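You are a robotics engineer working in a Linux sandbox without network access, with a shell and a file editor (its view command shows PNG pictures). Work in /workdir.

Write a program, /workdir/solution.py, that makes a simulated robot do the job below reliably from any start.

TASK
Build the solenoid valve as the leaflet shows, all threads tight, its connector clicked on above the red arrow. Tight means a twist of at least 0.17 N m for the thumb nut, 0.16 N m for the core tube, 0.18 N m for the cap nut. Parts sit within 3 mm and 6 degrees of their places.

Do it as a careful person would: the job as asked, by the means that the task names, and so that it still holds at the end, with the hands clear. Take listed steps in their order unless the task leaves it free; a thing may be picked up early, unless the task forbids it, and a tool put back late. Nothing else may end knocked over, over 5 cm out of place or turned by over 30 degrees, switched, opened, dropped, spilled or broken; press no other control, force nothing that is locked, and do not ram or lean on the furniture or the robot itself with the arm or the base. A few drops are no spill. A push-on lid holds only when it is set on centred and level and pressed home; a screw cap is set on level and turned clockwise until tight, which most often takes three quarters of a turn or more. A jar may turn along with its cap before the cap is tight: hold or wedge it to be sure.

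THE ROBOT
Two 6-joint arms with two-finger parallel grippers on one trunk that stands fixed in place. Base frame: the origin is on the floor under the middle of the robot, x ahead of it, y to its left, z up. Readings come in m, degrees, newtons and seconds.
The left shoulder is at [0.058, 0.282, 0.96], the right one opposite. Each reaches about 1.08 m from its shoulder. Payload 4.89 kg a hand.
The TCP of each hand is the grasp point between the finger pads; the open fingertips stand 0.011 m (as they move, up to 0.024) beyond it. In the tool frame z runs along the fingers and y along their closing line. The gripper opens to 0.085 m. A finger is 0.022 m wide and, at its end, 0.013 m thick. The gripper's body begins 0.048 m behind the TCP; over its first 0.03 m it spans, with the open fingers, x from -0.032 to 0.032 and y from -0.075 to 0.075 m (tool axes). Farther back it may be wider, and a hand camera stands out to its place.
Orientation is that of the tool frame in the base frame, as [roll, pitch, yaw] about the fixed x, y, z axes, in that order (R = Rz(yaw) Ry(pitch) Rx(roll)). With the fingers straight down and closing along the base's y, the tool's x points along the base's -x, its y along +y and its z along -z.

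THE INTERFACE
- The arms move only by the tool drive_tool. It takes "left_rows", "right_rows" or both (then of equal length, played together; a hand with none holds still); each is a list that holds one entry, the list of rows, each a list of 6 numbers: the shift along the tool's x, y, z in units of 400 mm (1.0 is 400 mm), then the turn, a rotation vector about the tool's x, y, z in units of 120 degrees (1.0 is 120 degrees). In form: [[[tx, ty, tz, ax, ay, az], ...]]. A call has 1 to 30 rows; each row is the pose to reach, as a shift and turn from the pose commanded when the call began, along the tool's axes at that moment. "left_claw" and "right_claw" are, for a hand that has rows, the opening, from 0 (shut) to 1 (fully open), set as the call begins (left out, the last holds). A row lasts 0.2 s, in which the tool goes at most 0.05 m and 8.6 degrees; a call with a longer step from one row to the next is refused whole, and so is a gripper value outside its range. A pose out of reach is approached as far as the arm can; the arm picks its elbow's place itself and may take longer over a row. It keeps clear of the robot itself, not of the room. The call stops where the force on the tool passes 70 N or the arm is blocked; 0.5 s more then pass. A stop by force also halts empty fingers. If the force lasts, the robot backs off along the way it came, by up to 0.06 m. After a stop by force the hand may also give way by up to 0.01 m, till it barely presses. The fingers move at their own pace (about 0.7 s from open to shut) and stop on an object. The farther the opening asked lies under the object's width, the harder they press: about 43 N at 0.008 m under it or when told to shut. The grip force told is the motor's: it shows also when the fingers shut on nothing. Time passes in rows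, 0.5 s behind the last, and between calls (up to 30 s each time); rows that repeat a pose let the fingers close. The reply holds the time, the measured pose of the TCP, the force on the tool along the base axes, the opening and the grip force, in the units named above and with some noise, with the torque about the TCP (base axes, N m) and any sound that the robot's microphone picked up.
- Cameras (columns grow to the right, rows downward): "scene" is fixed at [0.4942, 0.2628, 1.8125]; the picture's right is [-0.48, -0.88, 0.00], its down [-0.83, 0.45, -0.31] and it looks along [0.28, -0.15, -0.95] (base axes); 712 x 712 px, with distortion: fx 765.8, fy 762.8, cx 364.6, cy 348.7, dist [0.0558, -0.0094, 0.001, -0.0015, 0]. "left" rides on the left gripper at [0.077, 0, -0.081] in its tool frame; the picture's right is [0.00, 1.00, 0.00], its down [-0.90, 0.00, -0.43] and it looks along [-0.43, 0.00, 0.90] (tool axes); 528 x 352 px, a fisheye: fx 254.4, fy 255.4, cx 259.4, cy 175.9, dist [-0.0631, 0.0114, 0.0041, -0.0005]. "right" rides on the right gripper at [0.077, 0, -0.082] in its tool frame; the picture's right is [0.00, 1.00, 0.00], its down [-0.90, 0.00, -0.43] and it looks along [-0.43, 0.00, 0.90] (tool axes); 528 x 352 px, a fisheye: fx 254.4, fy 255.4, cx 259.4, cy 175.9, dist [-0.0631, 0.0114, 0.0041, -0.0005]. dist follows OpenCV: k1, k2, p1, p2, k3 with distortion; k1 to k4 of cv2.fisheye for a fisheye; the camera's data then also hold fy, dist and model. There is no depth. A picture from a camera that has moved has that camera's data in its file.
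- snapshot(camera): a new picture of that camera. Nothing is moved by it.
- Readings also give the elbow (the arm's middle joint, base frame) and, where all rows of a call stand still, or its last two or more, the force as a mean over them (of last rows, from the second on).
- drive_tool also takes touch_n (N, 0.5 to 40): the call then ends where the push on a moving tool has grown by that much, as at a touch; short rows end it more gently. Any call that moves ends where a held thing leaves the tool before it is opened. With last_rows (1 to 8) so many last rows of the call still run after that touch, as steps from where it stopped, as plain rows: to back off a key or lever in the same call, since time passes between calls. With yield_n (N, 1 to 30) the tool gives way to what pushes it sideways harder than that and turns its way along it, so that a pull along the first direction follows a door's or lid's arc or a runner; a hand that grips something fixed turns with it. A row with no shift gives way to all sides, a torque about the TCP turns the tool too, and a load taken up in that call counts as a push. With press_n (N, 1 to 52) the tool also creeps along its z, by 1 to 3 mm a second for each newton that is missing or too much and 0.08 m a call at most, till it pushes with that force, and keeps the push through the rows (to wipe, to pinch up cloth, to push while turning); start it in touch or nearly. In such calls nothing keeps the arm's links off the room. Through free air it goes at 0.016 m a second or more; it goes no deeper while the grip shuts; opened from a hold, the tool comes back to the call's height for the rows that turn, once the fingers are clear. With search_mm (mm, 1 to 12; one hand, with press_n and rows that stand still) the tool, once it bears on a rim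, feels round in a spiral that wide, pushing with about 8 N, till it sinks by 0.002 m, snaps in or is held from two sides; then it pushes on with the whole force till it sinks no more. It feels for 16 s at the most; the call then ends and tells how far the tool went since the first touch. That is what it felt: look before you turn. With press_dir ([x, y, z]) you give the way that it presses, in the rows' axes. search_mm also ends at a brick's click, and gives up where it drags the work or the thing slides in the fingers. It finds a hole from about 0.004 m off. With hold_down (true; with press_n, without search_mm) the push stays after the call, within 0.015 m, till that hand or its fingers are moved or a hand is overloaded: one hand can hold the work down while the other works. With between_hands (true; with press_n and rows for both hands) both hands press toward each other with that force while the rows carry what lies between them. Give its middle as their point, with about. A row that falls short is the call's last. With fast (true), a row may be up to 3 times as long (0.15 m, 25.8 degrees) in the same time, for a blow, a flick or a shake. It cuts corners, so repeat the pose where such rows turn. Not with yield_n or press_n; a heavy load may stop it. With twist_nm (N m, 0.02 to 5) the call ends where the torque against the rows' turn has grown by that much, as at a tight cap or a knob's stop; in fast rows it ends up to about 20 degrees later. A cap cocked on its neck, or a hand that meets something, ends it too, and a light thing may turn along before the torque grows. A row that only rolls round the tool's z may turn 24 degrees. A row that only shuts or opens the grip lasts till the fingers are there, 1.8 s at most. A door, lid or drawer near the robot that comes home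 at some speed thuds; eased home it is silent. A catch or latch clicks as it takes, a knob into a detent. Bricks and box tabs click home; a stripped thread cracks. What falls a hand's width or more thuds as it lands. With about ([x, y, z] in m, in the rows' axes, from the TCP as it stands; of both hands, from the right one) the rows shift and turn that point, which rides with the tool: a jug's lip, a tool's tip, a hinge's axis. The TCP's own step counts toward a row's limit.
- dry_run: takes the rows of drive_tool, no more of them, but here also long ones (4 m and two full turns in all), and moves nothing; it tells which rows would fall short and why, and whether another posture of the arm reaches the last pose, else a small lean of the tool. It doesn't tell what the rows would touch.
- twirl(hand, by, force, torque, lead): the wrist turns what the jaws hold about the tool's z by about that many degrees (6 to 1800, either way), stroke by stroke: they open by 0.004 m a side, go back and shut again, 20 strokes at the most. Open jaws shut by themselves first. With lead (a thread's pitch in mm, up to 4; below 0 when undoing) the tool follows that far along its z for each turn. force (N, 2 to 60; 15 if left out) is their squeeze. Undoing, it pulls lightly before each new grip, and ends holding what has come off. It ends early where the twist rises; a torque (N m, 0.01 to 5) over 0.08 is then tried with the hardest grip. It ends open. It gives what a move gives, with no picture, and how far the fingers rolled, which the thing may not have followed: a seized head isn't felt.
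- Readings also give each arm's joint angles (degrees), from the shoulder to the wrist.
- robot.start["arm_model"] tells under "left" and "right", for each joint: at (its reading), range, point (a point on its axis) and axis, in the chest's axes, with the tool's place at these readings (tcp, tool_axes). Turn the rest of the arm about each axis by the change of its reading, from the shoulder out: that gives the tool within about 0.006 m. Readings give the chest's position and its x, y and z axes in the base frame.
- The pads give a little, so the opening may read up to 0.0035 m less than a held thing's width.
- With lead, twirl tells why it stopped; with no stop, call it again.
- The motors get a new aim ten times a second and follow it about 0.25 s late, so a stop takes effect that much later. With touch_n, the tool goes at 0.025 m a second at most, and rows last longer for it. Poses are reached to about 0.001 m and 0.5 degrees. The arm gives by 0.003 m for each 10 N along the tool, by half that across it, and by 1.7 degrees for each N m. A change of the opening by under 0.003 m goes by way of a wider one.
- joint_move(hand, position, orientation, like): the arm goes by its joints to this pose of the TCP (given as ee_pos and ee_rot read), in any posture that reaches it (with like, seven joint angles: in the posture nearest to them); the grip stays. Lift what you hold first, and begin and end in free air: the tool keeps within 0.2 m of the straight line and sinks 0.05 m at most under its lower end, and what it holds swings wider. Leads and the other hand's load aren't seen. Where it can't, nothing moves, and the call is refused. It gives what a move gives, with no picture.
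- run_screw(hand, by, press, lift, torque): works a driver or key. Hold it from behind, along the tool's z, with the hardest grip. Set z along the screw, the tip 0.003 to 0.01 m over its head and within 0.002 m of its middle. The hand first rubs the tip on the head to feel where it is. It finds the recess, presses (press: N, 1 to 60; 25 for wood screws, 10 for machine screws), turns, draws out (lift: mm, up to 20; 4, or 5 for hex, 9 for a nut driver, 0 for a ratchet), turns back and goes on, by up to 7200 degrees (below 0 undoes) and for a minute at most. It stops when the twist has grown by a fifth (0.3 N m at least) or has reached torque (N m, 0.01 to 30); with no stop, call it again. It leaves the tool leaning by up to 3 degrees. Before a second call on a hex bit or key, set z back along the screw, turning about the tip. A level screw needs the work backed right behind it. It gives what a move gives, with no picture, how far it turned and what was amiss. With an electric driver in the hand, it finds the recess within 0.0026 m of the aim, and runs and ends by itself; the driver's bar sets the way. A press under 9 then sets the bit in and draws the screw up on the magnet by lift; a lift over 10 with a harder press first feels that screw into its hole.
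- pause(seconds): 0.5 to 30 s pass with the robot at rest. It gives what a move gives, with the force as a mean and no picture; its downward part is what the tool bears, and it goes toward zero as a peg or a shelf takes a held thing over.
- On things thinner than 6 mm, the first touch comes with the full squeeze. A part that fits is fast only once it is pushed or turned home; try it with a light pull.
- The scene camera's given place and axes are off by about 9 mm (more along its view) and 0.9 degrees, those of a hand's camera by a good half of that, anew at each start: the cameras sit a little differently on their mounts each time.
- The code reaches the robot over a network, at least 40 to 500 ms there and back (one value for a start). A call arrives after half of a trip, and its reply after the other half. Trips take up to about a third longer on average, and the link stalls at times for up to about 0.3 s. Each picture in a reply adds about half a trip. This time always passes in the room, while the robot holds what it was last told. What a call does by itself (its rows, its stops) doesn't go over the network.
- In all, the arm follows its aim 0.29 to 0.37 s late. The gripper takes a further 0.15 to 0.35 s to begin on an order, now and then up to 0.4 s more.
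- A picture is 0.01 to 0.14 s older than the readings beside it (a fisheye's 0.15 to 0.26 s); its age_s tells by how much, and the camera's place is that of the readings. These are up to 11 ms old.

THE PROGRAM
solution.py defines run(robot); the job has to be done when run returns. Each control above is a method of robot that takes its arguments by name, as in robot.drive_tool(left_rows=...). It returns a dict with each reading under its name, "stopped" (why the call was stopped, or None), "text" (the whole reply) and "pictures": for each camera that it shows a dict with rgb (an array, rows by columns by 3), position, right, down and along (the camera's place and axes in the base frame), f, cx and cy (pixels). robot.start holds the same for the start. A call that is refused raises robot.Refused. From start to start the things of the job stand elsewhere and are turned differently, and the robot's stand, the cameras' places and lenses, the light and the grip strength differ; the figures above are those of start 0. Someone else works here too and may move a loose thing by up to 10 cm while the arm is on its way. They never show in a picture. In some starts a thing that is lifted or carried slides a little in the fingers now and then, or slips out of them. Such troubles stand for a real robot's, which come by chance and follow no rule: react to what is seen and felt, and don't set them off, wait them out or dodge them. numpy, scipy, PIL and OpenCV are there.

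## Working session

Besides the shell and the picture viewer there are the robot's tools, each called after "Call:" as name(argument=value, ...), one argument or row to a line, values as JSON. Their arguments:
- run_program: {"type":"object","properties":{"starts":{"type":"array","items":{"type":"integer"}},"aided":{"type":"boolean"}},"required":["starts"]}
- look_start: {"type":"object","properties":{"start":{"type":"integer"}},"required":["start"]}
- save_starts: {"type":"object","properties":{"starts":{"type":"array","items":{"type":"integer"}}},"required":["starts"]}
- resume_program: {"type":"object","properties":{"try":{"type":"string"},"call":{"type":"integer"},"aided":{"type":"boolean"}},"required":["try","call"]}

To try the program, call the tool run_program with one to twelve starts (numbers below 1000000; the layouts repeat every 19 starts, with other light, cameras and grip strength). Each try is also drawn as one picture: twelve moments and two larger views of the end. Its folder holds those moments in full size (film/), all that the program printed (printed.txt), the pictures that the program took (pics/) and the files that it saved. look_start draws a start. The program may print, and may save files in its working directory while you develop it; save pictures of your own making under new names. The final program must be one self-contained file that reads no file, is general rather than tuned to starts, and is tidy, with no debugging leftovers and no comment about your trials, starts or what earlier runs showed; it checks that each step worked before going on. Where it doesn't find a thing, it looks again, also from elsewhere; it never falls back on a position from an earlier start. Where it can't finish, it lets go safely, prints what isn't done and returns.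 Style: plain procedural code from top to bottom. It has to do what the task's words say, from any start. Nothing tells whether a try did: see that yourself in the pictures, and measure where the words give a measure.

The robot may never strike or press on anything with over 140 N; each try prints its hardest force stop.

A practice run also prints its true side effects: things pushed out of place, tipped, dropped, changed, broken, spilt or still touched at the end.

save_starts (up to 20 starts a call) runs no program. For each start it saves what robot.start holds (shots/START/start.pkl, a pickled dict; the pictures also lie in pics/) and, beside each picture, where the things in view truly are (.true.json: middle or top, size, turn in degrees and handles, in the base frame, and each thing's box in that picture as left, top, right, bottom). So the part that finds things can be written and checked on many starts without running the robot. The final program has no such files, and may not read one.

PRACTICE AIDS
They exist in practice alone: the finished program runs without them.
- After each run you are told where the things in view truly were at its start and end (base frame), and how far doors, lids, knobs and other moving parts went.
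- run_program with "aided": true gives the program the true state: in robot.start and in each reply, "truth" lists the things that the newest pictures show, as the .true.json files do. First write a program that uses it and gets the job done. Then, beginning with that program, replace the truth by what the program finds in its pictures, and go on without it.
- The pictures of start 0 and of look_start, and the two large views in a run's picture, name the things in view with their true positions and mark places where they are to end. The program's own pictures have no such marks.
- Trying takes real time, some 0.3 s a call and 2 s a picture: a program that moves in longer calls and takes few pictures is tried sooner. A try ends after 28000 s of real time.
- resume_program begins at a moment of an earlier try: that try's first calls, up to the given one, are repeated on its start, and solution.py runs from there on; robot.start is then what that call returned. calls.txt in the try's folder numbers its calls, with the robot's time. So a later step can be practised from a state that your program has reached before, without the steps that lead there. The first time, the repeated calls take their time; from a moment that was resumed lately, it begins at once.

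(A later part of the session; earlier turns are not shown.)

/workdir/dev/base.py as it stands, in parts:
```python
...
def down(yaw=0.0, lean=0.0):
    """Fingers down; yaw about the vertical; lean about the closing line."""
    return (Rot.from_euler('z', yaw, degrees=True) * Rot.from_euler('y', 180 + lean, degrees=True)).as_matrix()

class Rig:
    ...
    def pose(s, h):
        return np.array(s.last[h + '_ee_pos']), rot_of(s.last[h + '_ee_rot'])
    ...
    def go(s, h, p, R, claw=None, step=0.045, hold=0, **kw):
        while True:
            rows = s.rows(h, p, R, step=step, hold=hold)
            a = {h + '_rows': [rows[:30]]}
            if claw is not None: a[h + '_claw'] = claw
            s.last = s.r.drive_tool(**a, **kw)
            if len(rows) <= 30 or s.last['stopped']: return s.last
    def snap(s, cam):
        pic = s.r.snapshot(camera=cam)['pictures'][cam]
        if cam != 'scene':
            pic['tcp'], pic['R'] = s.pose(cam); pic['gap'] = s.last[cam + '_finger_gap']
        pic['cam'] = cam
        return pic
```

```bash
cd /workdir; ls . runs/004_start0 | head -40; cat > dev/cam.py <<'EOF'
import numpy as np, cv2
def project(c, P):
    Q = (np.asarray(P, float) - c['position']) @ np.array([c['right'], c['down'], c['along']]).T
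    k = c['dist']
    if c['model'] == 'fisheye':
        r = np.hypot(Q[..., 0], Q[..., 1]) + 1e-12
        t = np.arctan2(r, Q[..., 2]); t2 = t * t
        s = t * (1 + t2 * (k[0] + t2 * (k[1] + t2 * (k[2] + t2 * k[3])))) / r
        x, y = Q[..., 0] * s, Q[..., 1] * s
    else:
        a, b = Q[..., 0] / Q[..., 2], Q[..., 1] / Q[..., 2]; r2 = a * a + b * b
        s = 1 + r2 * (k[0] + r2 * (k[1] + r2 * k[4]))
        x = a * s + 2 * k[2] * a * b + k[3] * (r2 + 2 * a * a); y = b * s + k[2] * (r2 + 2 * b * b) + 2 * k[3] * a * b
    return np.stack([c['cx'] + c['f'] * x, c['cy'] + c['fy'] * y], -1)
def virtual(c, P, half, n=400, up=(0, 0, 1)):
    d = np.asarray(P) - c['position']; d /= np.linalg.norm(d)
    u = np.array(up, float)
    if abs(d @ u) > 0.97: u = -np.asarray(c['down'])
    r = np.cross(d, u); r /= np.linalg.norm(r); dn = np.cross(d, r)
    g = np.linspace(-half, half, n)
    X = np.asarray(P) + g[None, :, None] * r + g[:, None, None] * dn
    uv = project(c, X).astype(np.float32)
    return cv2.remap(c['rgb'][..., ::-1], uv[..., 0], uv[..., 1], cv2.INTER_CUBIC)
EOF
python3 - <<'EOF'
import sys,pickle,glob; sys.path.insert(0,'dev')
from cam import *
o=pickle.load(open(glob.glob('runs/004_start0/**/ex1.pkl',recursive=True)[0],'rb')) if glob.glob('runs/004_start0/**/ex1.pkl',recursive=True) else pickle.load(open('ex1.pkl','rb'))
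print(o.keys())
ims=[cv2.resize(o['leaf%d'%k]['rgb'][...,::-1],None,fx=1.7,fy=1.7,interpolation=cv2.INTER_CUBIC) for k in range(6)]
cv2.imwrite('tmp/a.png',np.vstack([np.hstack(ims[r*2:r*2+2]) for r in range(3)]))
EOF
```

```text
.:
dev
pics
runs
shots
solution.py
start0
tmp

runs/004_start0:
calls.txt
ex1.pkl
film
film.png
pics
printed.txt
solution.py
dict_keys(['leaf0', 'leaf1', 'leaf2', 'leaf3', 'leaf4', 'leaf5', 'strainer1_a', 'strainer1_b', 'strainer1_c', 'plunger5_a', 'plunger5_b', 'plunger5_c', 'small spring6_a', 'small spring6_b', 'small spring6_c', 'valve coil7_a', 'valve coil7_b', 'valve coil7_c', 'coil ring8_a', 'coil ring8_b', 'coil ring8_c', 'core tube11_a', 'core tube11_c', 'cap nut12_a', 'cap nut12_b', 'cap nut12_c', 'connector13_a', 'connector13_b', 'connector13_c', 'cream14_a', 'cream14_b', 'cream14_c', 'valve body0_a', 'valve body0_b', 'valve body0_c', 'diaphragm2_a', 'diaphragm2_b', 'diaphragm2_c', 'large spring3_a', 'large spring3_b', 'large spring3_c', 'valve bonnet4_a', 'valve bonnet4_b', 'valve bonnet4_c', 'thumb nut9_a', 'thumb nut9_b', 'thumb nut9_c', 'thumb nut10_a', 'thumb nut10_b', 'thumb nut10_c'])
```

View /workdir/tmp/a.png

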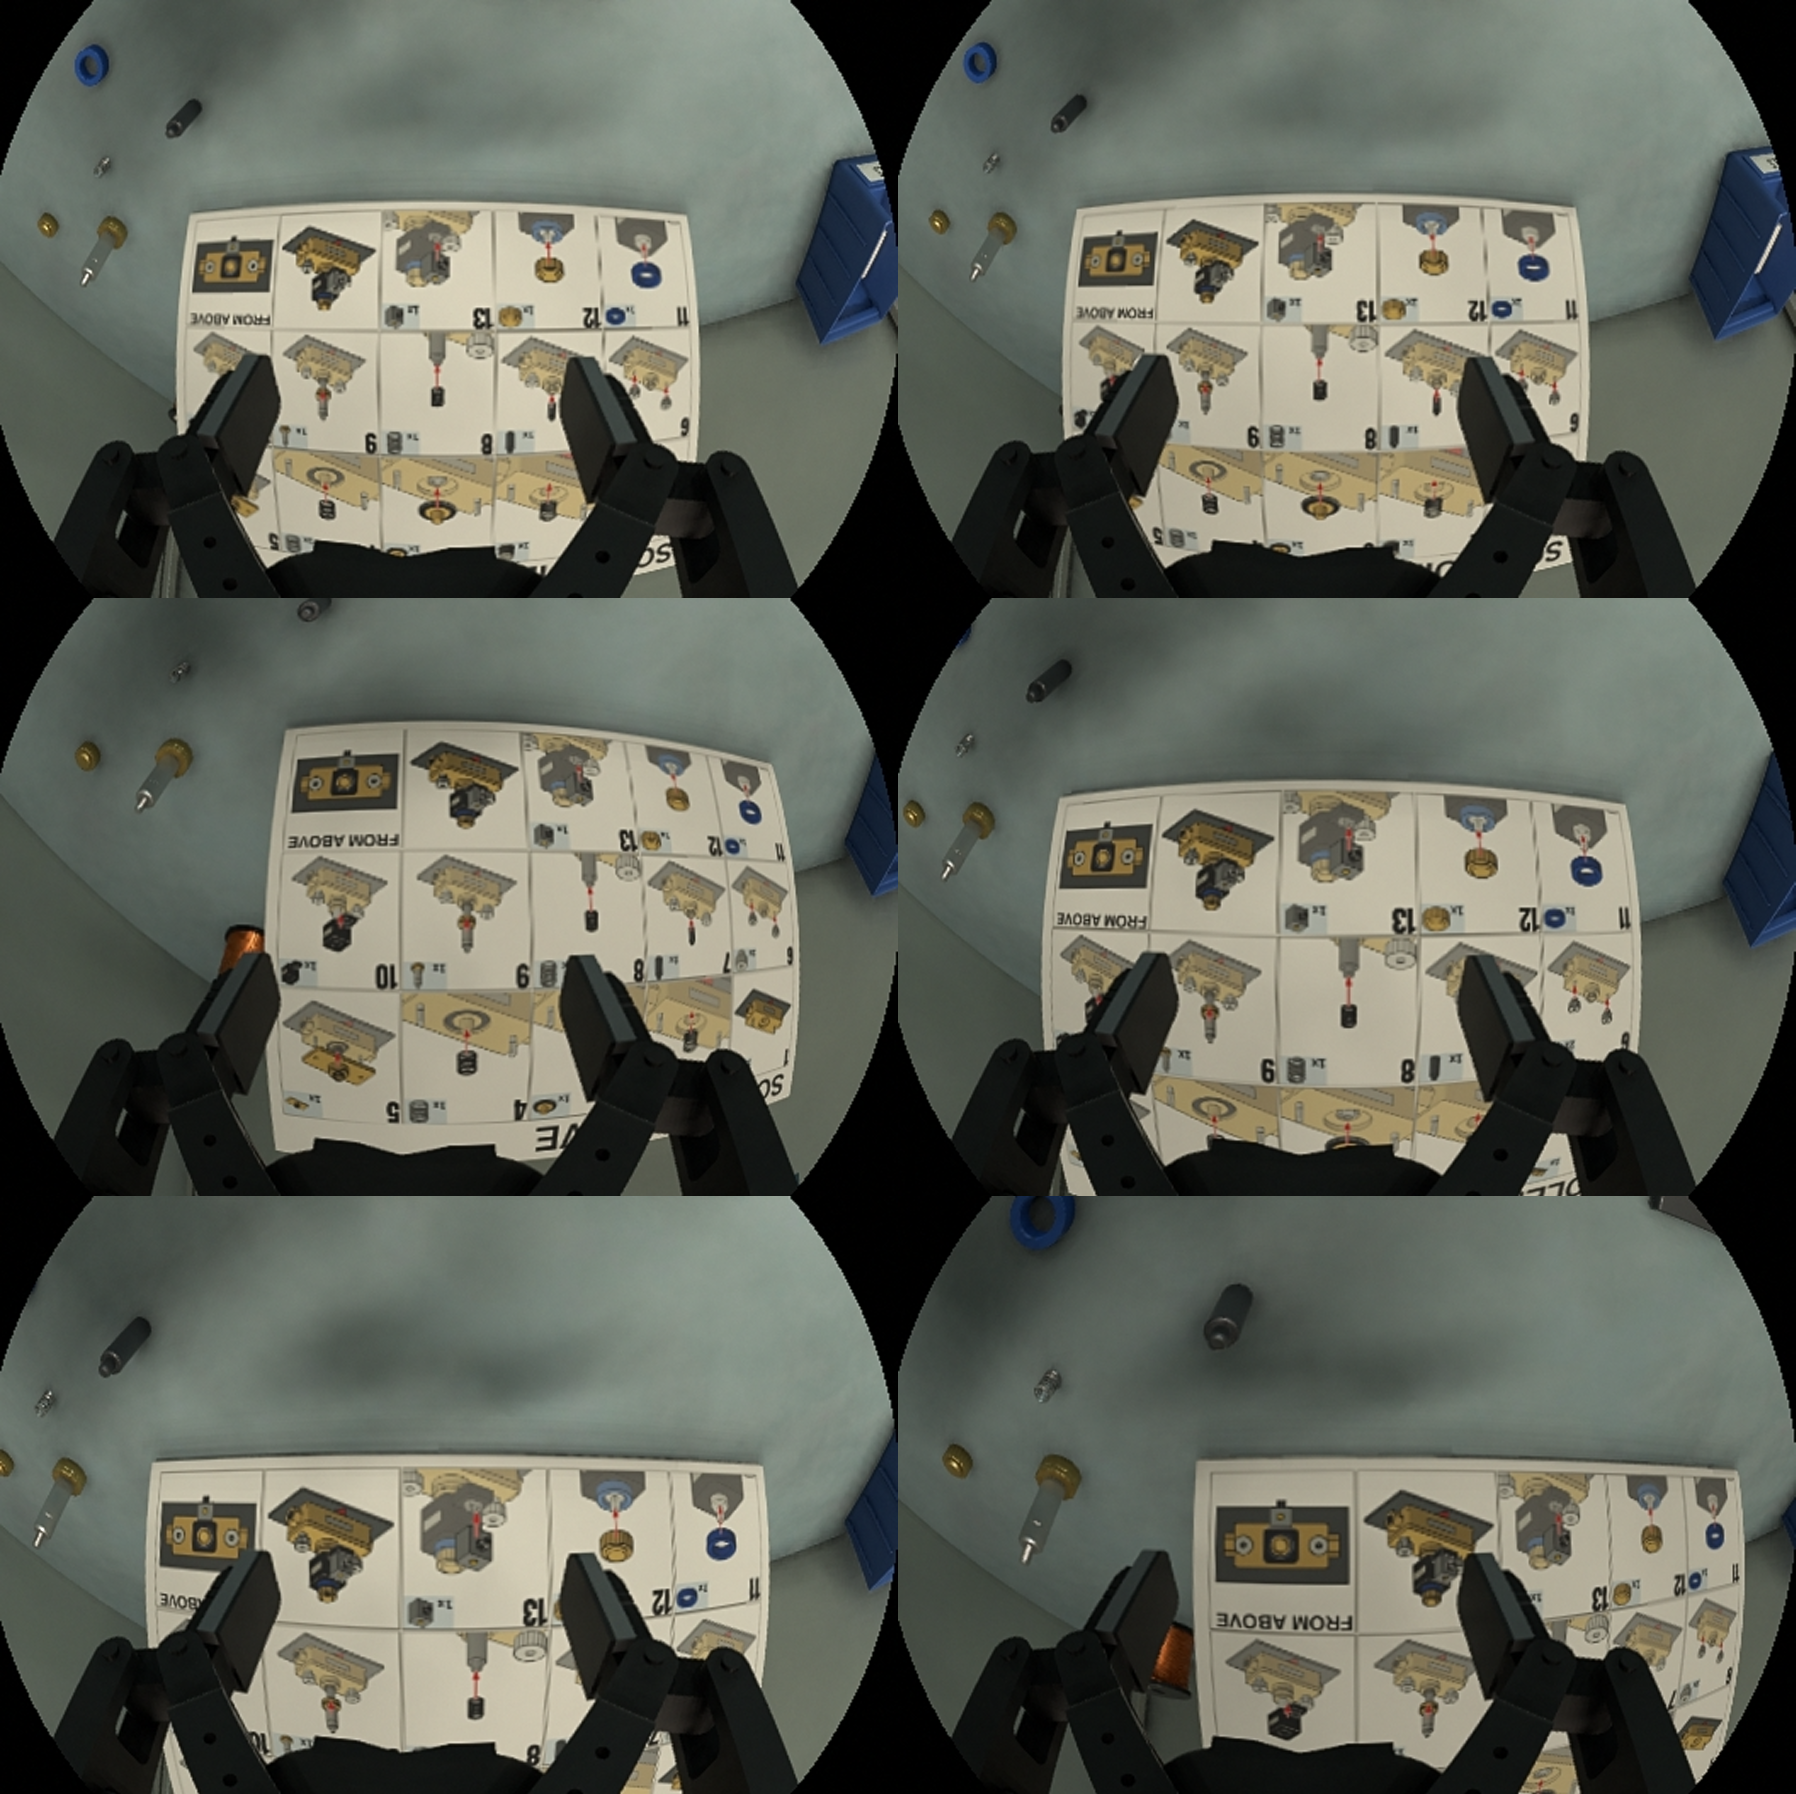

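```bash
cd /workdir; python3 - <<'EOF'
import sys,pickle,glob,json; sys.path.insert(0,'dev')
from cam import *
o=pickle.load(open('runs/004_start0/ex1.pkl','rb'))
tr=json.load(open('shots/0/pics/000_scene.true.json'))['things']+[dict(name='cream', centre=[0.654, -0.17, 0.745],size=[0.05,0.03,0.01])]
def row(i,half,n):
    t=tr[i]; r=[]
    for v in 'abc':
        k='%s%d_%s'%(t['name'],i,v)
        r.append(virtual(o[k],t['centre'],half,n) if k in o else np.zeros((n,n,3),np.uint8))
    return np.hstack(r)
ids=[(1,.022),(2,.028),(3,.022),(5,.028),(6,.022),(8,.025),(9,.022),(11,.045),(12,.022),(13,.03)]
R=[row(i,h,300) for i,h in ids]
cv2.imwrite('tmp/a.png',np.vstack([np.hstack(R[2*k:2*k+2]) for k in range(5)]))
cv2.imwrite('tmp/b.png',np.vstack([row(0,.09,480),row(4,.07,480),row(7,.05,480),row(14,.04,480)]))
EOF
```

```text
(no output)
```

View /workdir/tmp/a.png

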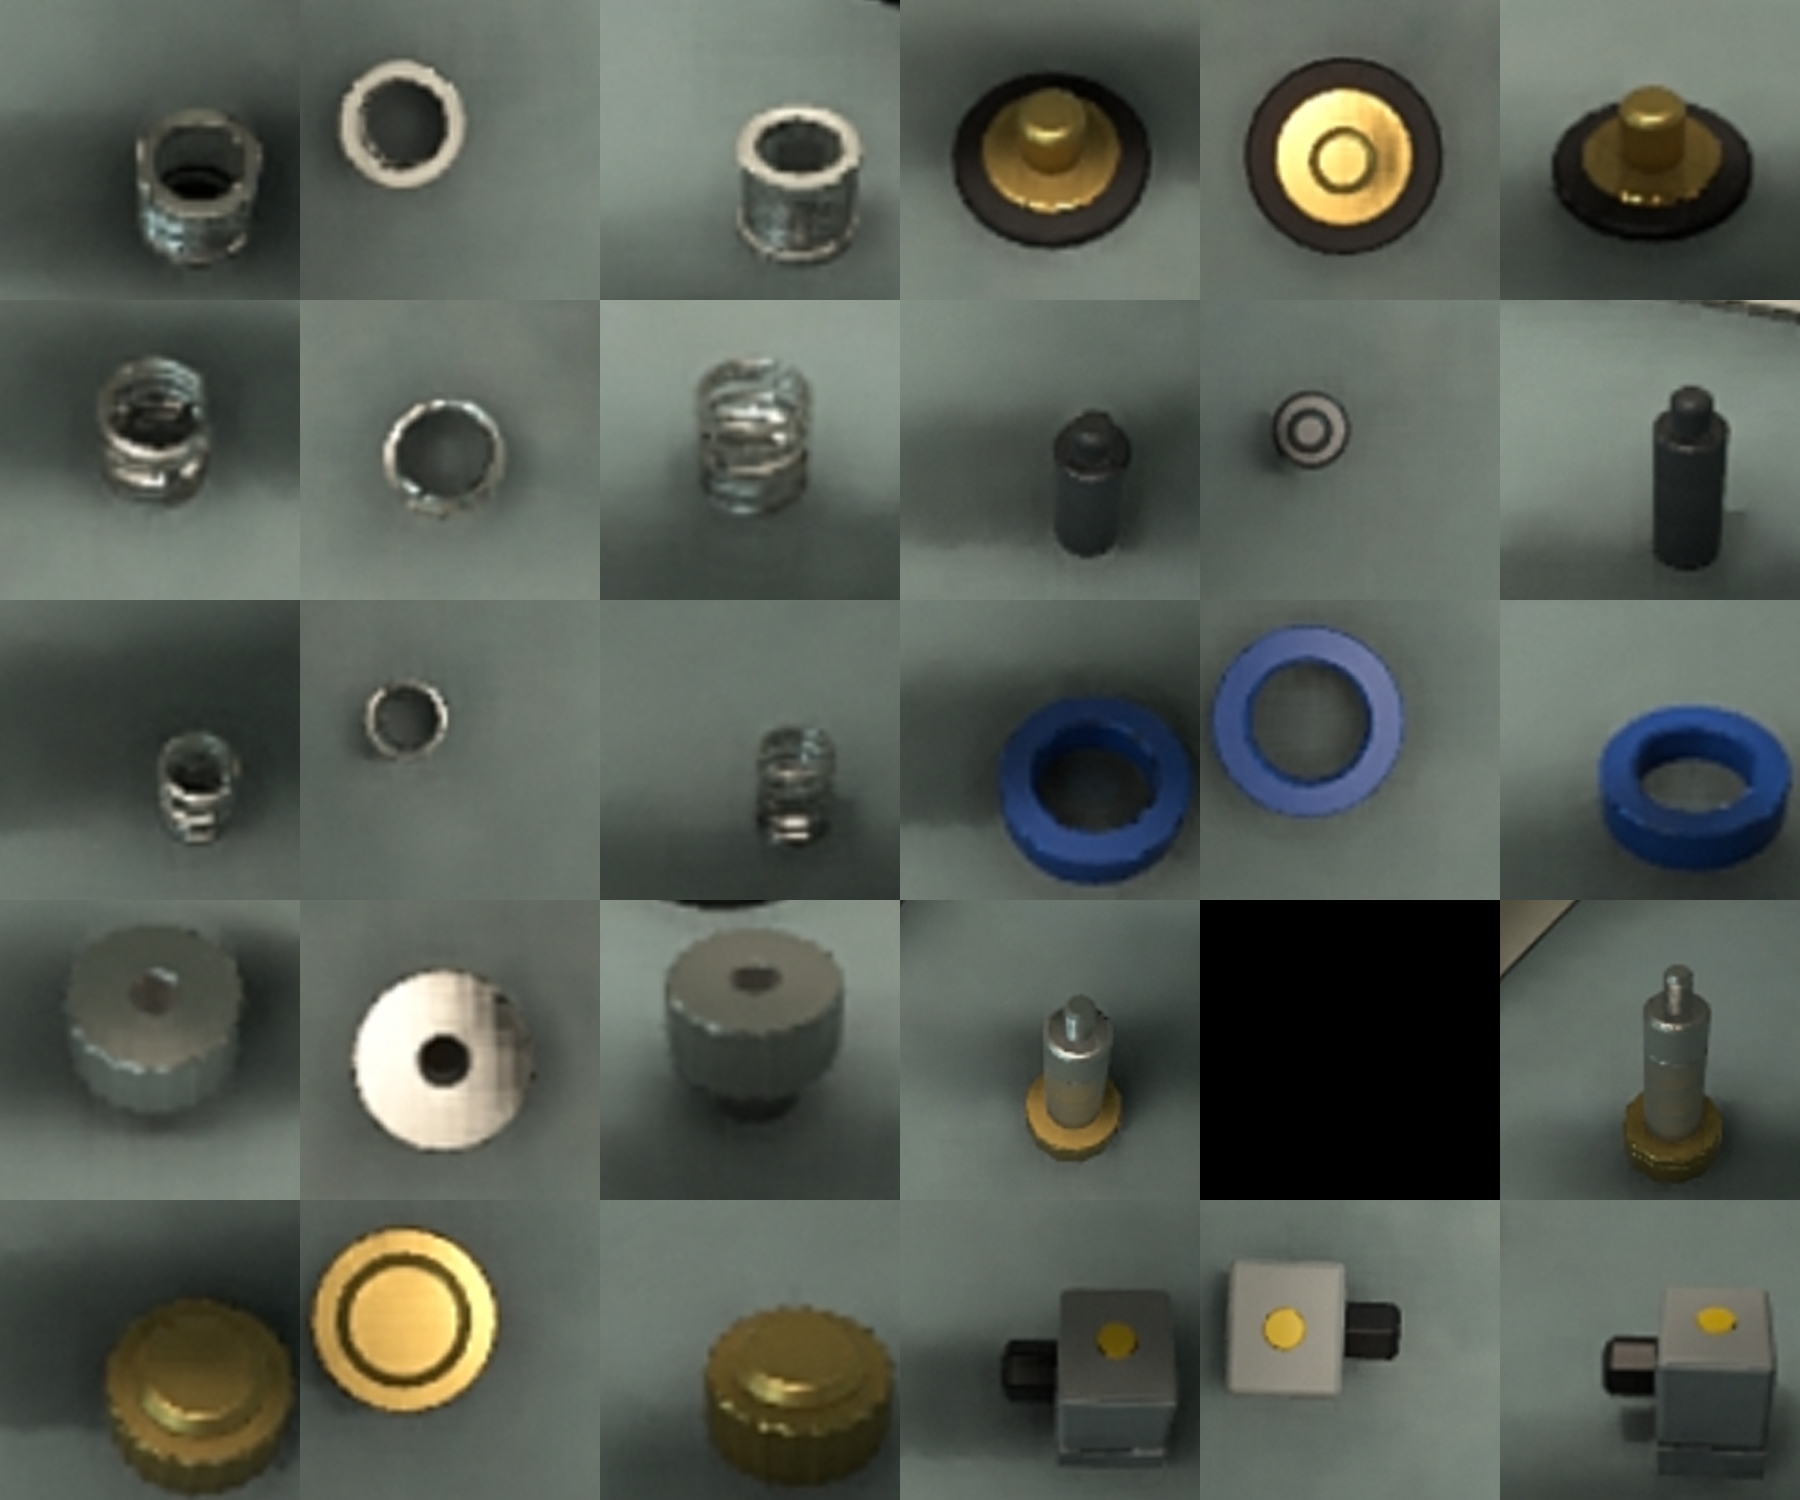

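View /workdir/tmp/b.png

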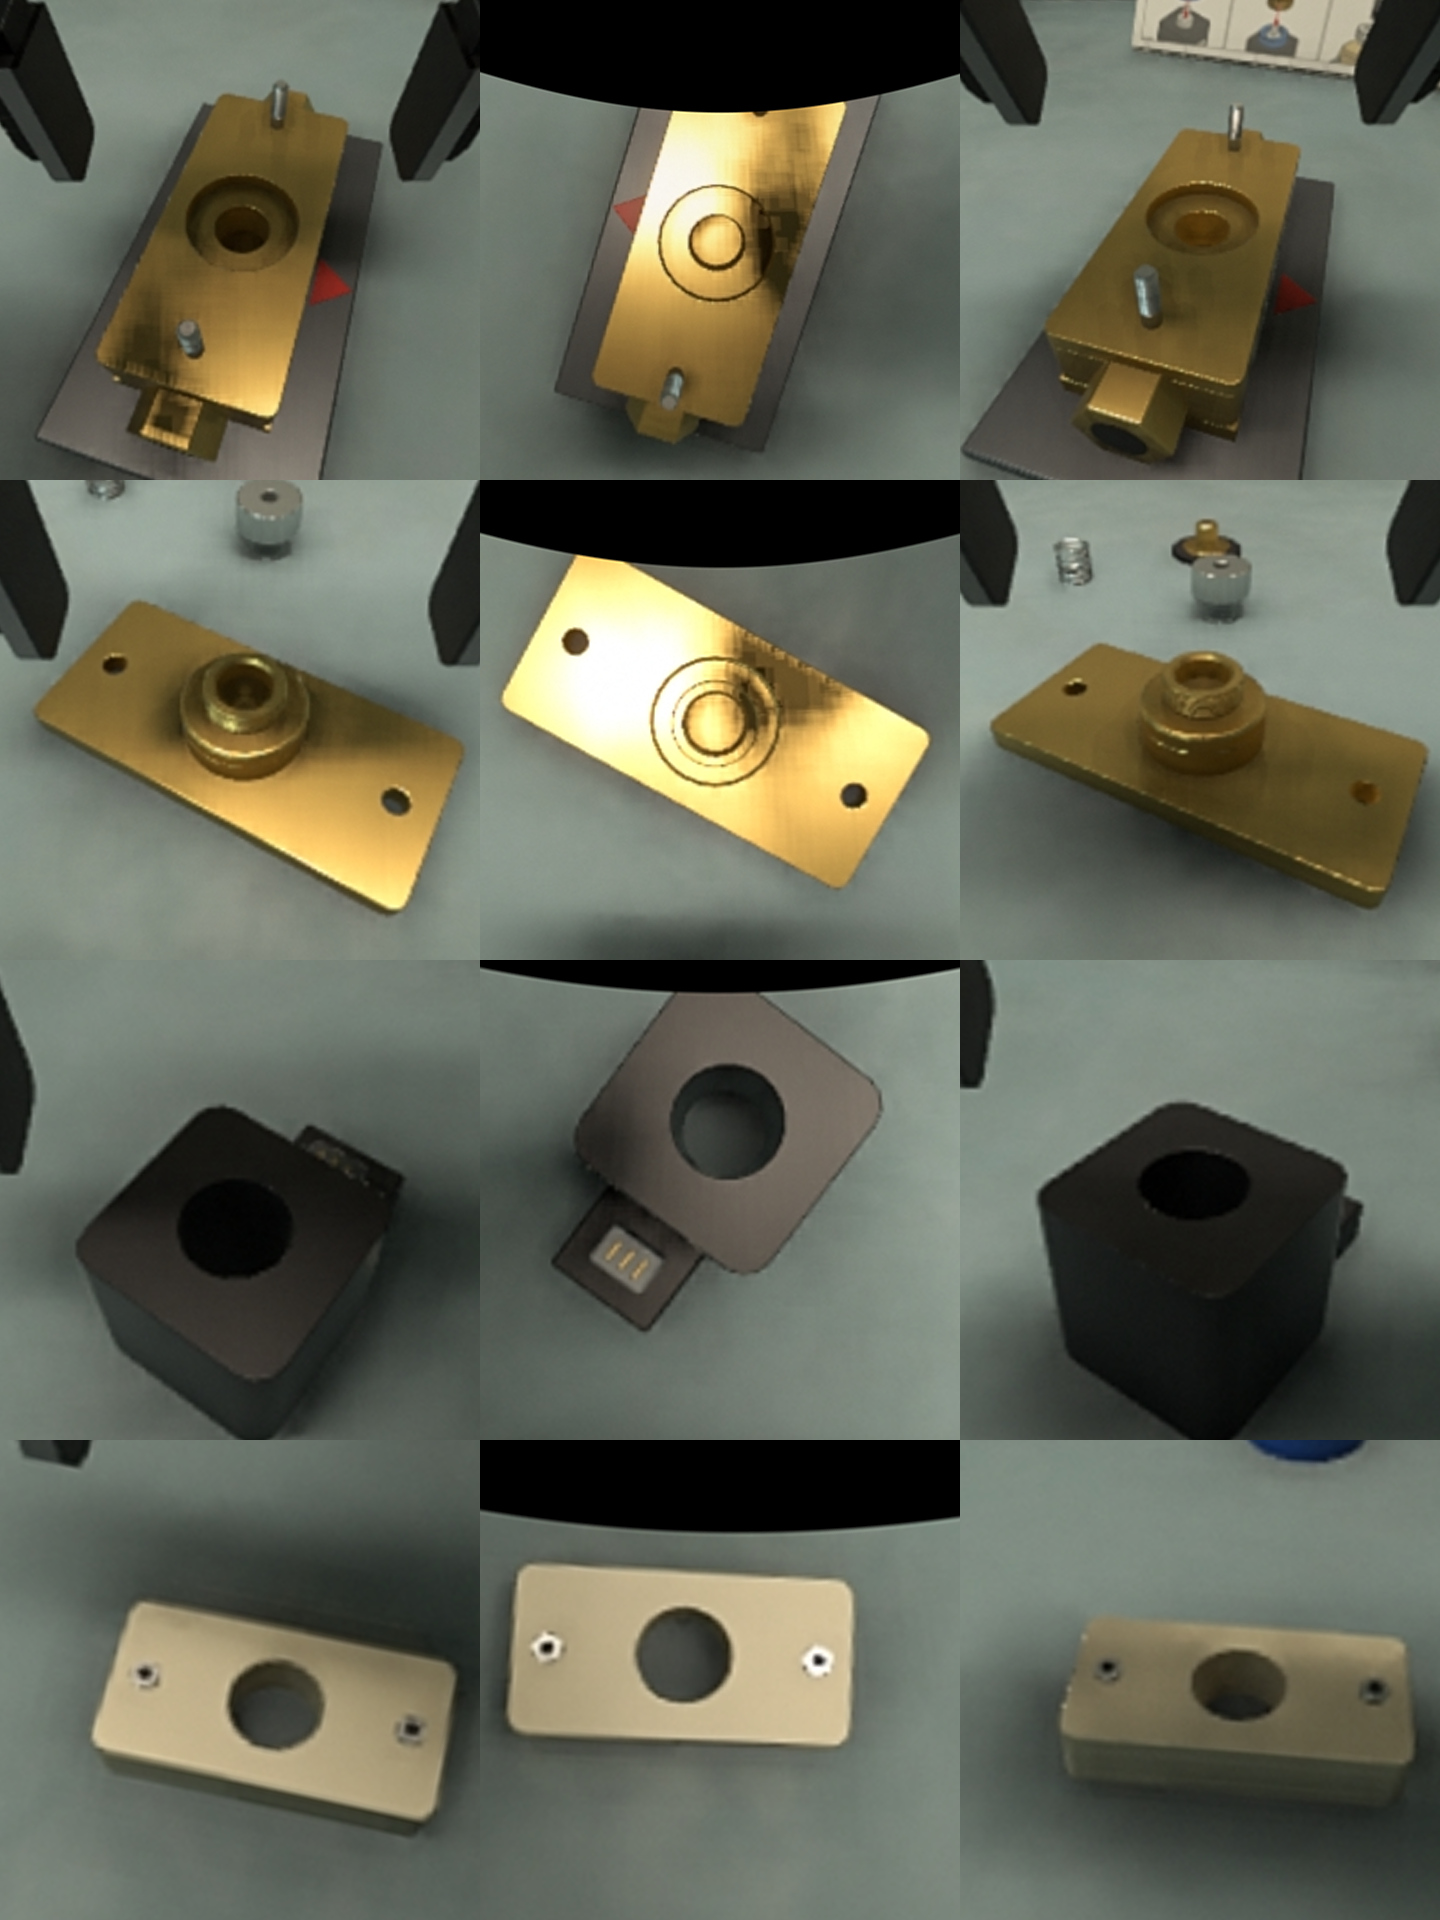

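```bash
cd /workdir; python3 -c "
import json,pickle,numpy as np
for i in range(19):
    t=json.load(open(f'shots/{i}/pics/000_scene.true.json'))['things']
    s=pickle.load(open(f'shots/{i}/start.pkl','rb'))
    L=np.array(s['arm_model']['left']['point'][0][:2]);R=np.array(s['arm_model']['right']['point'][0][:2])
    p=np.array(s['arm_model']['left']['point'])
    b=np.array(t[0]['centre'][:2]);y=np.radians(t[0]['yaw']);u=np.array([np.cos(y),np.sin(y)])*0.046
    f=lambda q:'%.2f/%.2f'%(np.linalg.norm(q-L),np.linalg.norm(q-R))
    far=[(x['name'],x['centre'][:2],f(np.array(x['centre'][:2]))) for x in t[1:] if min(np.linalg.norm(x['centre'][:2]-L),np.linalg.norm(x['centre'][:2]-R))>0.89]
    print(i,L,R,np.round(np.linalg.norm(p[3]-p[2]),3),'body',f(b),'studs',f(b+u),f(b-u),far)
"

```

```text
0 [0.06 0.42] [ 0.06 -0.42] 0.445 body 0.77/0.91 studs 0.82/0.93 0.72/0.88 []
1 [0.06 0.42] [ 0.06 -0.42] 0.445 body 0.82/0.94 studs 0.79/0.90 0.85/0.99 []
2 [0.06 0.42] [ 0.06 -0.42] 0.445 body 0.88/0.77 studs 0.90/0.75 0.86/0.80 [('diaphragm', [0.888, -0.087], '0.97/0.89'), ('plunger', [1.052, -0.388], '1.28/0.99')]
3 [0.06 0.42] [ 0.06 -0.42] 0.445 body 0.78/0.95 studs 0.77/0.98 0.80/0.92 [('diaphragm', [0.946, 0.248], '0.90/1.11'), ('plunger', [0.904, -0.055], '0.97/0.92'), ('cap nut', [1.037, -0.392], '1.27/0.98')]
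4 [0.06 0.42] [ 0.06 -0.42] 0.445 body 0.78/0.87 studs 0.77/0.90 0.80/0.84 []
5 [0.06 0.42] [ 0.06 -0.42] 0.445 body 0.86/0.72 studs 0.90/0.71 0.82/0.72 [('coil ring', [0.915, -0.02], '0.96/0.94')]
6 [0.06 0.42] [ 0.06 -0.42] 0.445 body 0.92/0.82 studs 0.93/0.86 0.92/0.78 [('thumb nut', [0.913, 0.102], '0.91/1.00')]
7 [0.06 0.42] [ 0.06 -0.42] 0.445 body 0.89/0.76 studs 0.94/0.76 0.85/0.75 [('large spring', [0.946, 0.096], '0.94/1.03')]
8 [0.06 0.42] [ 0.06 -0.42] 0.445 body 0.82/0.82 studs 0.80/0.84 0.86/0.80 [('strainer', [1.01, 0.152], '0.99/1.11'), ('large spring', [1.014, 0.208], '0.98/1.14'), ('valve bonnet', [0.936, 0.043], '0.95/0.99')]
9 [0.06 0.42] [ 0.06 -0.42] 0.445 body 0.88/0.70 studs 0.83/0.67 0.92/0.74 []
10 [0.06 0.42] [ 0.06 -0.42] 0.445 body 0.92/0.87 studs 0.89/0.88 0.95/0.86 [('coil ring', [1.034, -0.27], '1.19/0.99'), ('connector', [1.007, -0.338], '1.21/0.95')]
11 [0.06 0.42] [ 0.06 -0.42] 0.445 body 0.86/0.81 studs 0.88/0.78 0.84/0.84 [('diaphragm', [0.88, -0.008], '0.92/0.92'), ('plunger', [1.099, -0.252], '1.24/1.05'), ('valve coil', [0.927, -0.156], '1.04/0.91'), ('thumb nut', [0.943, 0.029], '0.97/0.99'), ('connector', [0.989, -0.278], '1.16/0.94')]
12 [0.06 0.42] [ 0.06 -0.42] 0.445 body 0.79/0.79 studs 0.76/0.81 0.81/0.77 [('cap nut', [1.023, -0.2], '1.15/0.99'), ('connector', [1.003, -0.282], '1.18/0.95')]
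13 [0.06 0.42] [ 0.06 -0.42] 0.445 body 0.93/0.92 studs 0.89/0.88 0.97/0.96 []
14 [0.06 0.42] [ 0.06 -0.42] 0.445 body 0.84/0.70 studs 0.80/0.70 0.89/0.70 [('valve coil', [0.964, -0.361], '1.19/0.91'), ('thumb nut', [0.882, 0.071], '0.89/0.96'), ('connector', [0.881, -0.039], '0.94/0.91')]
15 [0.06 0.42] [ 0.06 -0.42] 0.445 body 0.96/0.87 studs 0.92/0.83 1.00/0.92 [('thumb nut', [0.94, 0.099], '0.94/1.02')]
16 [0.06 0.42] [ 0.06 -0.42] 0.445 body 0.81/0.75 studs 0.82/0.80 0.80/0.71 [('strainer', [0.92, -0.016], '0.96/0.95')]
17 [0.06 0.42] [ 0.06 -0.42] 0.445 body 0.89/0.92 studs 0.85/0.89 0.94/0.95 []
18 [0.06 0.42] [ 0.06 -0.42] 0.445 body 0.86/0.86 studs 0.83/0.82 0.89/0.91 [('core tube', [1.026, -0.289], '1.20/0.97')]
```

```bash
cd /workdir; cat > dev/ex2.py <<'EOF'
def show(r, h, tag):
    print(tag, r['t'], r['stopped'], r[h + '_ee_pos'], r[h + '_ee_rot'], r[h + '_contact_force'], r.get(h + '_mean force'), r[h + '_wrist_torque'], r[h + '_finger_gap'], r[h + '_finger_force'])

def run(robot):
    g = Rig(robot)
    tr = robot.start['truth']
    out = {}
    h = 'left'
    g.go('right', [0.5, -0.5, 1.05], down())
    c = np.array(tr[0]['centre']); yaw = tr[0]['yaw']
    # positioning
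    p = c + [0, 0, 0.1]
    for k in range(3):
        show(g.go(h, p, down(yaw), hold=0), h, 'go')
        g.last = robot.pause(seconds=0.5); show(g.last, h, 'pause')
        g.last = robot.pause(seconds=0.5); show(g.last, h, 'pause')
    for d in (0.0003, 0.0003, 0.0003, -0.0003, -0.0003, -0.0003, 0.001, -0.001):
        g.last = robot.drive_tool(left_rows=[[[d / 0.4, 0, 0, 0, 0, 0]] * 3]); show(g.last, h, 'step %g' % d)
    for k, (dx, dy, dz, y, lean) in enumerate([(0, 0, .06, 0, 0), (0, 0, .06, 60, 0), (0, 0, .06, 120, 0), (0, 0, .06, 170, 0), (0, 0, .06, 60, 0), (0, 0, .06, -60, 0), (0, 0, .06, -120, 0), (0, 0, .12, -60, 0), (0, 0, .12, 0, 0), (0.05, 0, .12, 0, 0), (0.05, 0, .12, 0, 20), (0, 0, .07, 0, -30), (0, 0.05, .07, 0, 0), (0, -0.05, .07, 0, 0)]):
        g.go(h, c + [dx, dy, dz], down(y, lean), hold=3)
        out['cal%d' % k] = g.snap(h)
    g.go(h, p, down(yaw), hold=0)
    for k, cl in enumerate((0.7, 0.4, 0.2, 0.0, 1.0)):
        g.go(h, p, down(yaw), claw=cl, hold=6); show(g.last, h, 'claw')
        out['claw%d' % k] = g.snap(h)
    show(g.go(h, [c[0], c[1], 0.775], down(yaw), hold=2, touch_n=10), h, 'down')
    show(g.go(h, [c[0], c[1], 0.775], down(yaw), claw=0.0, hold=6), h, 'shut')
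    for k in range(5):
        g.last = robot.drive_tool(left_rows=[[[0, 0, -0.002 / 0.4, 0, 0, 0]] * 4]); show(g.last, h, 'lift')
    out['lift'] = g.snap(h)
    print(robot.snapshot(camera='scene')['truth'][0])
    for k in range(5):
        g.last = robot.drive_tool(left_rows=[[[0, 0, 0.002 / 0.4, 0, 0, 0]] * 4]); show(g.last, h, 'lower')
    show(g.go(h, *g.pose(h), claw=1.0, hold=6), h, 'open')
    g.go(h, p, down(yaw), hold=0)
    pickle.dump(out, open('ex2.pkl', 'wb'))
EOF
cat dev/base.py dev/ex2.py > solution.py
```

```text
(no output)
```

Call:
run_program(
  starts=[0],
  aided=true,
)

```text
start 0: the program ran to its end; ended at 102 s after 73 calls; force stops 0; side effects: none; picture: runs/005_start0/film.png
truly, at the start (base frame, m): valve body middle [0.775, 0.136, 0.77], turned -17.0 degrees; strainer middle [0.643, 0.008, 0.748], turned -50.0 degrees; diaphragm middle [0.829, 0.361, 0.748], turned -73.0 degrees; large spring middle [0.797, 0.426, 0.748], turned -179.0 degrees; valve bonnet middle [0.671, 0.365, 0.755], turned 61.0 degrees; plunger middle [0.841, -0.124, 0.759], turned -3.0 degrees; small spring middle [0.829, -0.241, 0.747], turned 36.0 degrees; valve coil middle [0.729, -0.04, 0.761], turned 53.0 degrees; coil ring middle [0.755, -0.179, 0.744], turned 22.0 degrees; thumb nut middle [0.761, 0.356, 0.751], turned 53.0 degrees; thumb nut middle [0.647, 0.139, 0.751], turned -143.0 degrees; core tube middle [0.888, -0.299, 0.777], turned 84.0 degrees; cap nut middle [0.828, -0.39, 0.747], turned 43.0 degrees; connector middle [0.673, -0.254, 0.755], turned 178.0 degrees
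truly, at the end (base frame, m): valve body middle [0.776, 0.137, 0.77], turned -17.0 degrees; strainer middle [0.643, 0.008, 0.748], turned -50.0 degrees; diaphragm middle [0.829, 0.361, 0.748], turned -73.0 degrees; large spring middle [0.797, 0.426, 0.748], turned -179.0 degrees; valve bonnet middle [0.671, 0.365, 0.755], turned 61.0 degrees; plunger middle [0.841, -0.124, 0.759], turned -3.0 degrees; small spring middle [0.829, -0.241, 0.747], turned 36.0 degrees; valve coil middle [0.729, -0.04, 0.761], turned 53.0 degrees; coil ring middle [0.755, -0.179, 0.744], turned 22.0 degrees; thumb nut middle [0.761, 0.356, 0.751], turned 53.0 degrees; thumb nut middle [0.647, 0.139, 0.751], turned -143.0 degrees; core tube middle [0.888, -0.299, 0.777], turned 84.0 degrees; cap nut middle [0.828, -0.39, 0.747], turned 43.0 degrees; connector middle [0.673, -0.254, 0.755], turned 178.0 degrees; leaflet middle [1.081, -0.032, 0.873], turned -111.0 degrees
66.2 None [0.7746, 0.1357, 0.8702] [179.8, 0.2, 162.9] [0.1, -0.8, -0.8] [0.04, -0.06, 0.07] [-0.01, 0.0, 0.02] 0.0592 0.0
claw 68.5 None [0.7746, 0.1357, 0.8702] [179.8, 0.2, 162.9] [-0.2, 0.4, -0.2] [-0.02, 0.12, -0.02] [0.01, -0.01, 0.0] 0.0343 0.1
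claw 70.7 None [0.7763, 0.1364, 0.8694] [-179.8, -0.4, 162.9] [0.1, 0.4, -0.4] [0.0, 0.01, 0.16] [0.03, -0.01, -0.02] 0.017 0.1
claw 72.9 None [0.7747, 0.136, 0.8703] [179.8, 0.2, 162.9] [0.0, 0.6, -0.7] [0.11, -0.12, 0.03] [-0.01, -0.02, 0.07] 0.0001 31.7
claw 75.2 None [0.7747, 0.1356, 0.8694] [-179.7, 0.1, 163.3] [-0.4, 1.3, 1.0] [0.01, 0.06, -0.01] [-0.01, -0.01, -0.03] 0.0852 0.0
down 80.2 None [0.7742, 0.1365, 0.7758] [-180.0, -0.2, 163.0] [-0.8, 0.0, 0.4] [-0.07, 0.17, -0.05] [-0.03, -0.02, 0.01] 0.0852 0.0
shut 82.3 None [0.775, 0.1357, 0.775] [180.0, -0.2, 162.9] [-2.5, -2.1, 0.5] [-1.49, -1.9, 0.56] [-0.23, -0.04, 0.06] 0.0562 43.0
lift 83.9 None [0.775, 0.1357, 0.775] [179.9, -0.2, 162.9] [-1.6, -4.2, -2.7] [-0.58, -3.28, -2.9] [-0.08, -0.08, 0.02] 0.0562 42.6
lift 85.4 None [0.7751, 0.1357, 0.775] [179.8, -0.2, 162.8] [1.2, -3.4, -6.6] [0.34, -4.06, -7.07] [-0.48, -0.14, -0.23] 0.0562 42.4
lift 87.0 None [0.7753, 0.1362, 0.7752] [179.8, -0.3, 162.9] [1.4, 1.7, -17.4] [-1.49, -2.12, -11.88] [-0.02, 0.25, -0.1] 0.0562 42.3
lift 88.5 None [0.7759, 0.1361, 0.7754] [179.9, -0.2, 162.9] [-2.8, -0.1, -16.8] [-1.73, 0.39, -17.72] [-0.25, 0.33, 0.06] 0.0562 42.8
lift 90.0 None [0.7763, 0.1364, 0.7765] [179.9, 0.0, 162.9] [0.0, -0.1, -23.9] [-0.12, 0.07, -23.66] [-0.01, -0.02, 0.0] 0.0562 42.4
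{'name': 'valve body', 'centre': [0.776, 0.136, 0.771], 'size': [0.17, 0.096, 0.06], 'yaw': -17.0, 'tilt': 0, 'foot_top_z': [0.741, 0.801]}
lower 91.8 None [0.7766, 0.1365, 0.7754] [179.9, 0.0, 162.8] [-2.1, -0.6, -22.4] [-0.39, 0.03, -22.8] [0.03, 0.13, 0.06] 0.0562 42.8
lower 93.3 None [0.7762, 0.137, 0.7755] [179.9, 0.0, 162.9] [-1.9, 1.7, -13.5] [0.74, -0.58, -18.31] [0.35, 0.06, -0.24] 0.0562 42.3
lower 94.9 None [0.7762, 0.1368, 0.7758] [179.9, 0.0, 162.9] [-3.0, -2.0, -11.7] [-1.7, 0.65, -12.64] [0.3, -0.01, -0.1] 0.0562 42.5
lower 96.4 None [0.7763, 0.1368, 0.7767] [179.9, 0.1, 162.9] [-3.3, 0.4, -3.1] [-3.14, 0.86, -5.92] [0.69, -0.18, -0.1] 0.0562 43.0
lower 98.0 None [0.7762, 0.1367, 0.7772] [179.9, 0.2, 162.9] [-3.9, 3.9, -0.6] [-3.38, 3.48, -1.5] [-0.22, -0.04, -0.16] 0.0562 43.4
open 101.1 None [0.7762, 0.1367, 0.7772] [179.9, 0.1, 162.9] [0.6, 0.9, 0.1] [-0.87, 0.3, -0.75] [-0.01, 0.01, 0.0] 0.0852 0.0
```

```bash
cd /workdir; cat runs/005_start0/printed.txt
```

```text
go 4.8 None [0.7749, 0.1367, 0.8713] [179.9, -0.1, 163.1] [0.0, -0.5, 0.2] None [0.0, -0.02, 0.0] 0.0854 0.0
pause 5.8 None [0.7749, 0.1368, 0.8712] [-180.0, 0.0, 163.1] [-0.6, -0.2, -0.1] [-0.06, -0.03, 0.35] [-0.03, 0.01, -0.02] 0.0854 0.1
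pause 6.9 None [0.7749, 0.1368, 0.8712] [-180.0, 0.0, 163.1] [-0.9, 0.4, -0.4] [0.07, -0.11, -0.12] [0.01, 0.02, -0.05] 0.0854 0.2
go 7.8 None [0.7745, 0.136, 0.8692] [-180.0, 0.0, 163.1] [0.7, -1.0, -0.6] None [0.0, 0.01, 0.0] 0.0854 0.0
pause 8.9 None [0.7745, 0.136, 0.8692] [-180.0, 0.0, 163.1] [-0.8, 0.2, 0.4] [-0.03, 0.16, 0.05] [0.02, 0.01, 0.03] 0.0854 0.0
pause 9.9 None [0.7745, 0.136, 0.8692] [-180.0, 0.0, 163.1] [0.1, -0.2, 0.1] [-0.12, 0.16, -0.11] [-0.03, 0.0, -0.02] 0.0854 0.0
go 10.8 None [0.7752, 0.1353, 0.8703] [-180.0, 0.0, 162.6] [-1.0, 0.2, 0.7] None [0.0, 0.04, 0.0] 0.0854 0.0
pause 11.9 None [0.7753, 0.1354, 0.8703] [-180.0, 0.0, 162.6] [-0.5, 0.4, 1.3] [-0.02, 0.06, -0.11] [0.02, -0.04, 0.0] 0.0854 0.1
pause 12.9 None [0.7752, 0.1354, 0.8703] [-180.0, 0.0, 162.6] [0.2, -1.1, -0.4] [0.05, 0.1, -0.04] [-0.01, -0.01, -0.04] 0.0854 0.2
step 0.0003 14.3 None [0.7754, 0.1354, 0.8693] [-180.0, 0.0, 162.6] [0.4, -0.4, 0.1] [-0.18, -0.19, -0.2] [0.03, 0.0, 0.01] 0.0854 0.1
step 0.0003 15.6 None [0.7755, 0.1354, 0.8693] [-180.0, 0.0, 162.6] [-0.9, -0.1, -1.0] [-0.06, 0.02, 0.04] [0.02, 0.01, 0.0] 0.0854 0.1
step 0.0003 17.0 None [0.7747, 0.1359, 0.8694] [-180.0, 0.0, 162.6] [0.2, 0.1, 0.6] [0.26, -0.06, -0.25] [0.0, -0.02, -0.01] 0.0854 0.0
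step -0.0003 18.3 None [0.7751, 0.135, 0.8696] [-180.0, 0.0, 162.6] [-0.9, 0.3, -0.2] [0.14, 0.02, 0.15] [-0.02, 0.0, 0.0] 0.0854 0.1
step -0.0003 19.7 None [0.7751, 0.135, 0.8696] [-180.0, 0.0, 162.6] [0.4, -0.6, -0.3] [-0.45, 0.01, -0.12] [-0.01, -0.02, 0.01] 0.0854 0.1
step -0.0003 21.0 None [0.7751, 0.135, 0.8696] [-180.0, 0.0, 162.6] [-0.3, 0.0, 0.5] [-0.08, 0.14, 0.05] [-0.01, 0.0, -0.03] 0.0854 0.1
step 0.001 22.4 None [0.7739, 0.1355, 0.8694] [-180.0, 0.0, 162.6] [0.3, 0.6, 0.1] [0.2, -0.05, -0.08] [0.02, 0.0, 0.01] 0.0854 0.1
step -0.001 23.7 None [0.7762, 0.1357, 0.8696] [-180.0, 0.0, 162.6] [0.6, 0.3, 0.0] [0.16, 0.04, -0.05] [0.01, 0.01, 0.01] 0.0854 0.0
claw 66.2 None [0.7746, 0.1357, 0.8702] [179.8, 0.2, 162.9] [0.1, -0.8, -0.8] [0.04, -0.06, 0.07] [-0.01, 0.0, 0.02] 0.0592 0.0
claw 68.5 None [0.7746, 0.1357, 0.8702] [179.8, 0.2, 162.9] [-0.2, 0.4, -0.2] [-0.02, 0.12, -0.02] [0.01, -0.01, 0.0] 0.0343 0.1
claw 70.7 None [0.7763, 0.1364, 0.8694] [-179.8, -0.4, 162.9] [0.1, 0.4, -0.4] [0.0, 0.01, 0.16] [0.03, -0.01, -0.02] 0.017 0.1
claw 72.9 None [0.7747, 0.136, 0.8703] [179.8, 0.2, 162.9] [0.0, 0.6, -0.7] [0.11, -0.12, 0.03] [-0.01, -0.02, 0.07] 0.0001 31.7
claw 75.2 None [0.7747, 0.1356, 0.8694] [-179.7, 0.1, 163.3] [-0.4, 1.3, 1.0] [0.01, 0.06, -0.01] [-0.01, -0.01, -0.03] 0.0852 0.0
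down 80.2 None [0.7742, 0.1365, 0.7758] [-180.0, -0.2, 163.0] [-0.8, 0.0, 0.4] [-0.07, 0.17, -0.05] [-0.03, -0.02, 0.01] 0.0852 0.0
shut 82.3 None [0.775, 0.1357, 0.775] [180.0, -0.2, 162.9] [-2.5, -2.1, 0.5] [-1.49, -1.9, 0.56] [-0.23, -0.04, 0.06] 0.0562 43.0
lift 83.9 None [0.775, 0.1357, 0.775] [179.9, -0.2, 162.9] [-1.6, -4.2, -2.7] [-0.58, -3.28, -2.9] [-0.08, -0.08, 0.02] 0.0562 42.6
lift 85.4 None [0.7751, 0.1357, 0.775] [179.8, -0.2, 162.8] [1.2, -3.4, -6.6] [0.34, -4.06, -7.07] [-0.48, -0.14, -0.23] 0.0562 42.4
lift 87.0 None [0.7753, 0.1362, 0.7752] [179.8, -0.3, 162.9] [1.4, 1.7, -17.4] [-1.49, -2.12, -11.88] [-0.02, 0.25, -0.1] 0.0562 42.3
lift 88.5 None [0.7759, 0.1361, 0.7754] [179.9, -0.2, 162.9] [-2.8, -0.1, -16.8] [-1.73, 0.39, -17.72] [-0.25, 0.33, 0.06] 0.0562 42.8
lift 90.0 None [0.7763, 0.1364, 0.7765] [179.9, 0.0, 162.9] [0.0, -0.1, -23.9] [-0.12, 0.07, -23.66] [-0.01, -0.02, 0.0] 0.0562 42.4
{'name': 'valve body', 'centre': [0.776, 0.136, 0.771], 'size': [0.17, 0.096, 0.06], 'yaw': -17.0, 'tilt': 0, 'foot_top_z': [0.741, 0.801]}
lower 91.8 None [0.7766, 0.1365, 0.7754] [179.9, 0.0, 162.8] [-2.1, -0.6, -22.4] [-0.39, 0.03, -22.8] [0.03, 0.13, 0.06] 0.0562 42.8
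lower 93.3 None [0.7762, 0.137, 0.7755] [179.9, 0.0, 162.9] [-1.9, 1.7, -13.5] [0.74, -0.58, -18.31] [0.35, 0.06, -0.24] 0.0562 42.3
lower 94.9 None [0.7762, 0.1368, 0.7758] [179.9, 0.0, 162.9] [-3.0, -2.0, -11.7] [-1.7, 0.65, -12.64] [0.3, -0.01, -0.1] 0.0562 42.5
lower 96.4 None [0.7763, 0.1368, 0.7767] [179.9, 0.1, 162.9] [-3.3, 0.4, -3.1] [-3.14, 0.86, -5.92] [0.69, -0.18, -0.1] 0.0562 43.0
lower 98.0 None [0.7762, 0.1367, 0.7772] [179.9, 0.2, 162.9] [-3.9, 3.9, -0.6] [-3.38, 3.48, -1.5] [-0.22, -0.04, -0.16] 0.0562 43.4
open 101.1 None [0.7762, 0.1367, 0.7772] [179.9, 0.1, 162.9] [0.6, 0.9, 0.1] [-0.87, 0.3, -0.75] [-0.01, 0.01, 0.0] 0.0852 0.0
```

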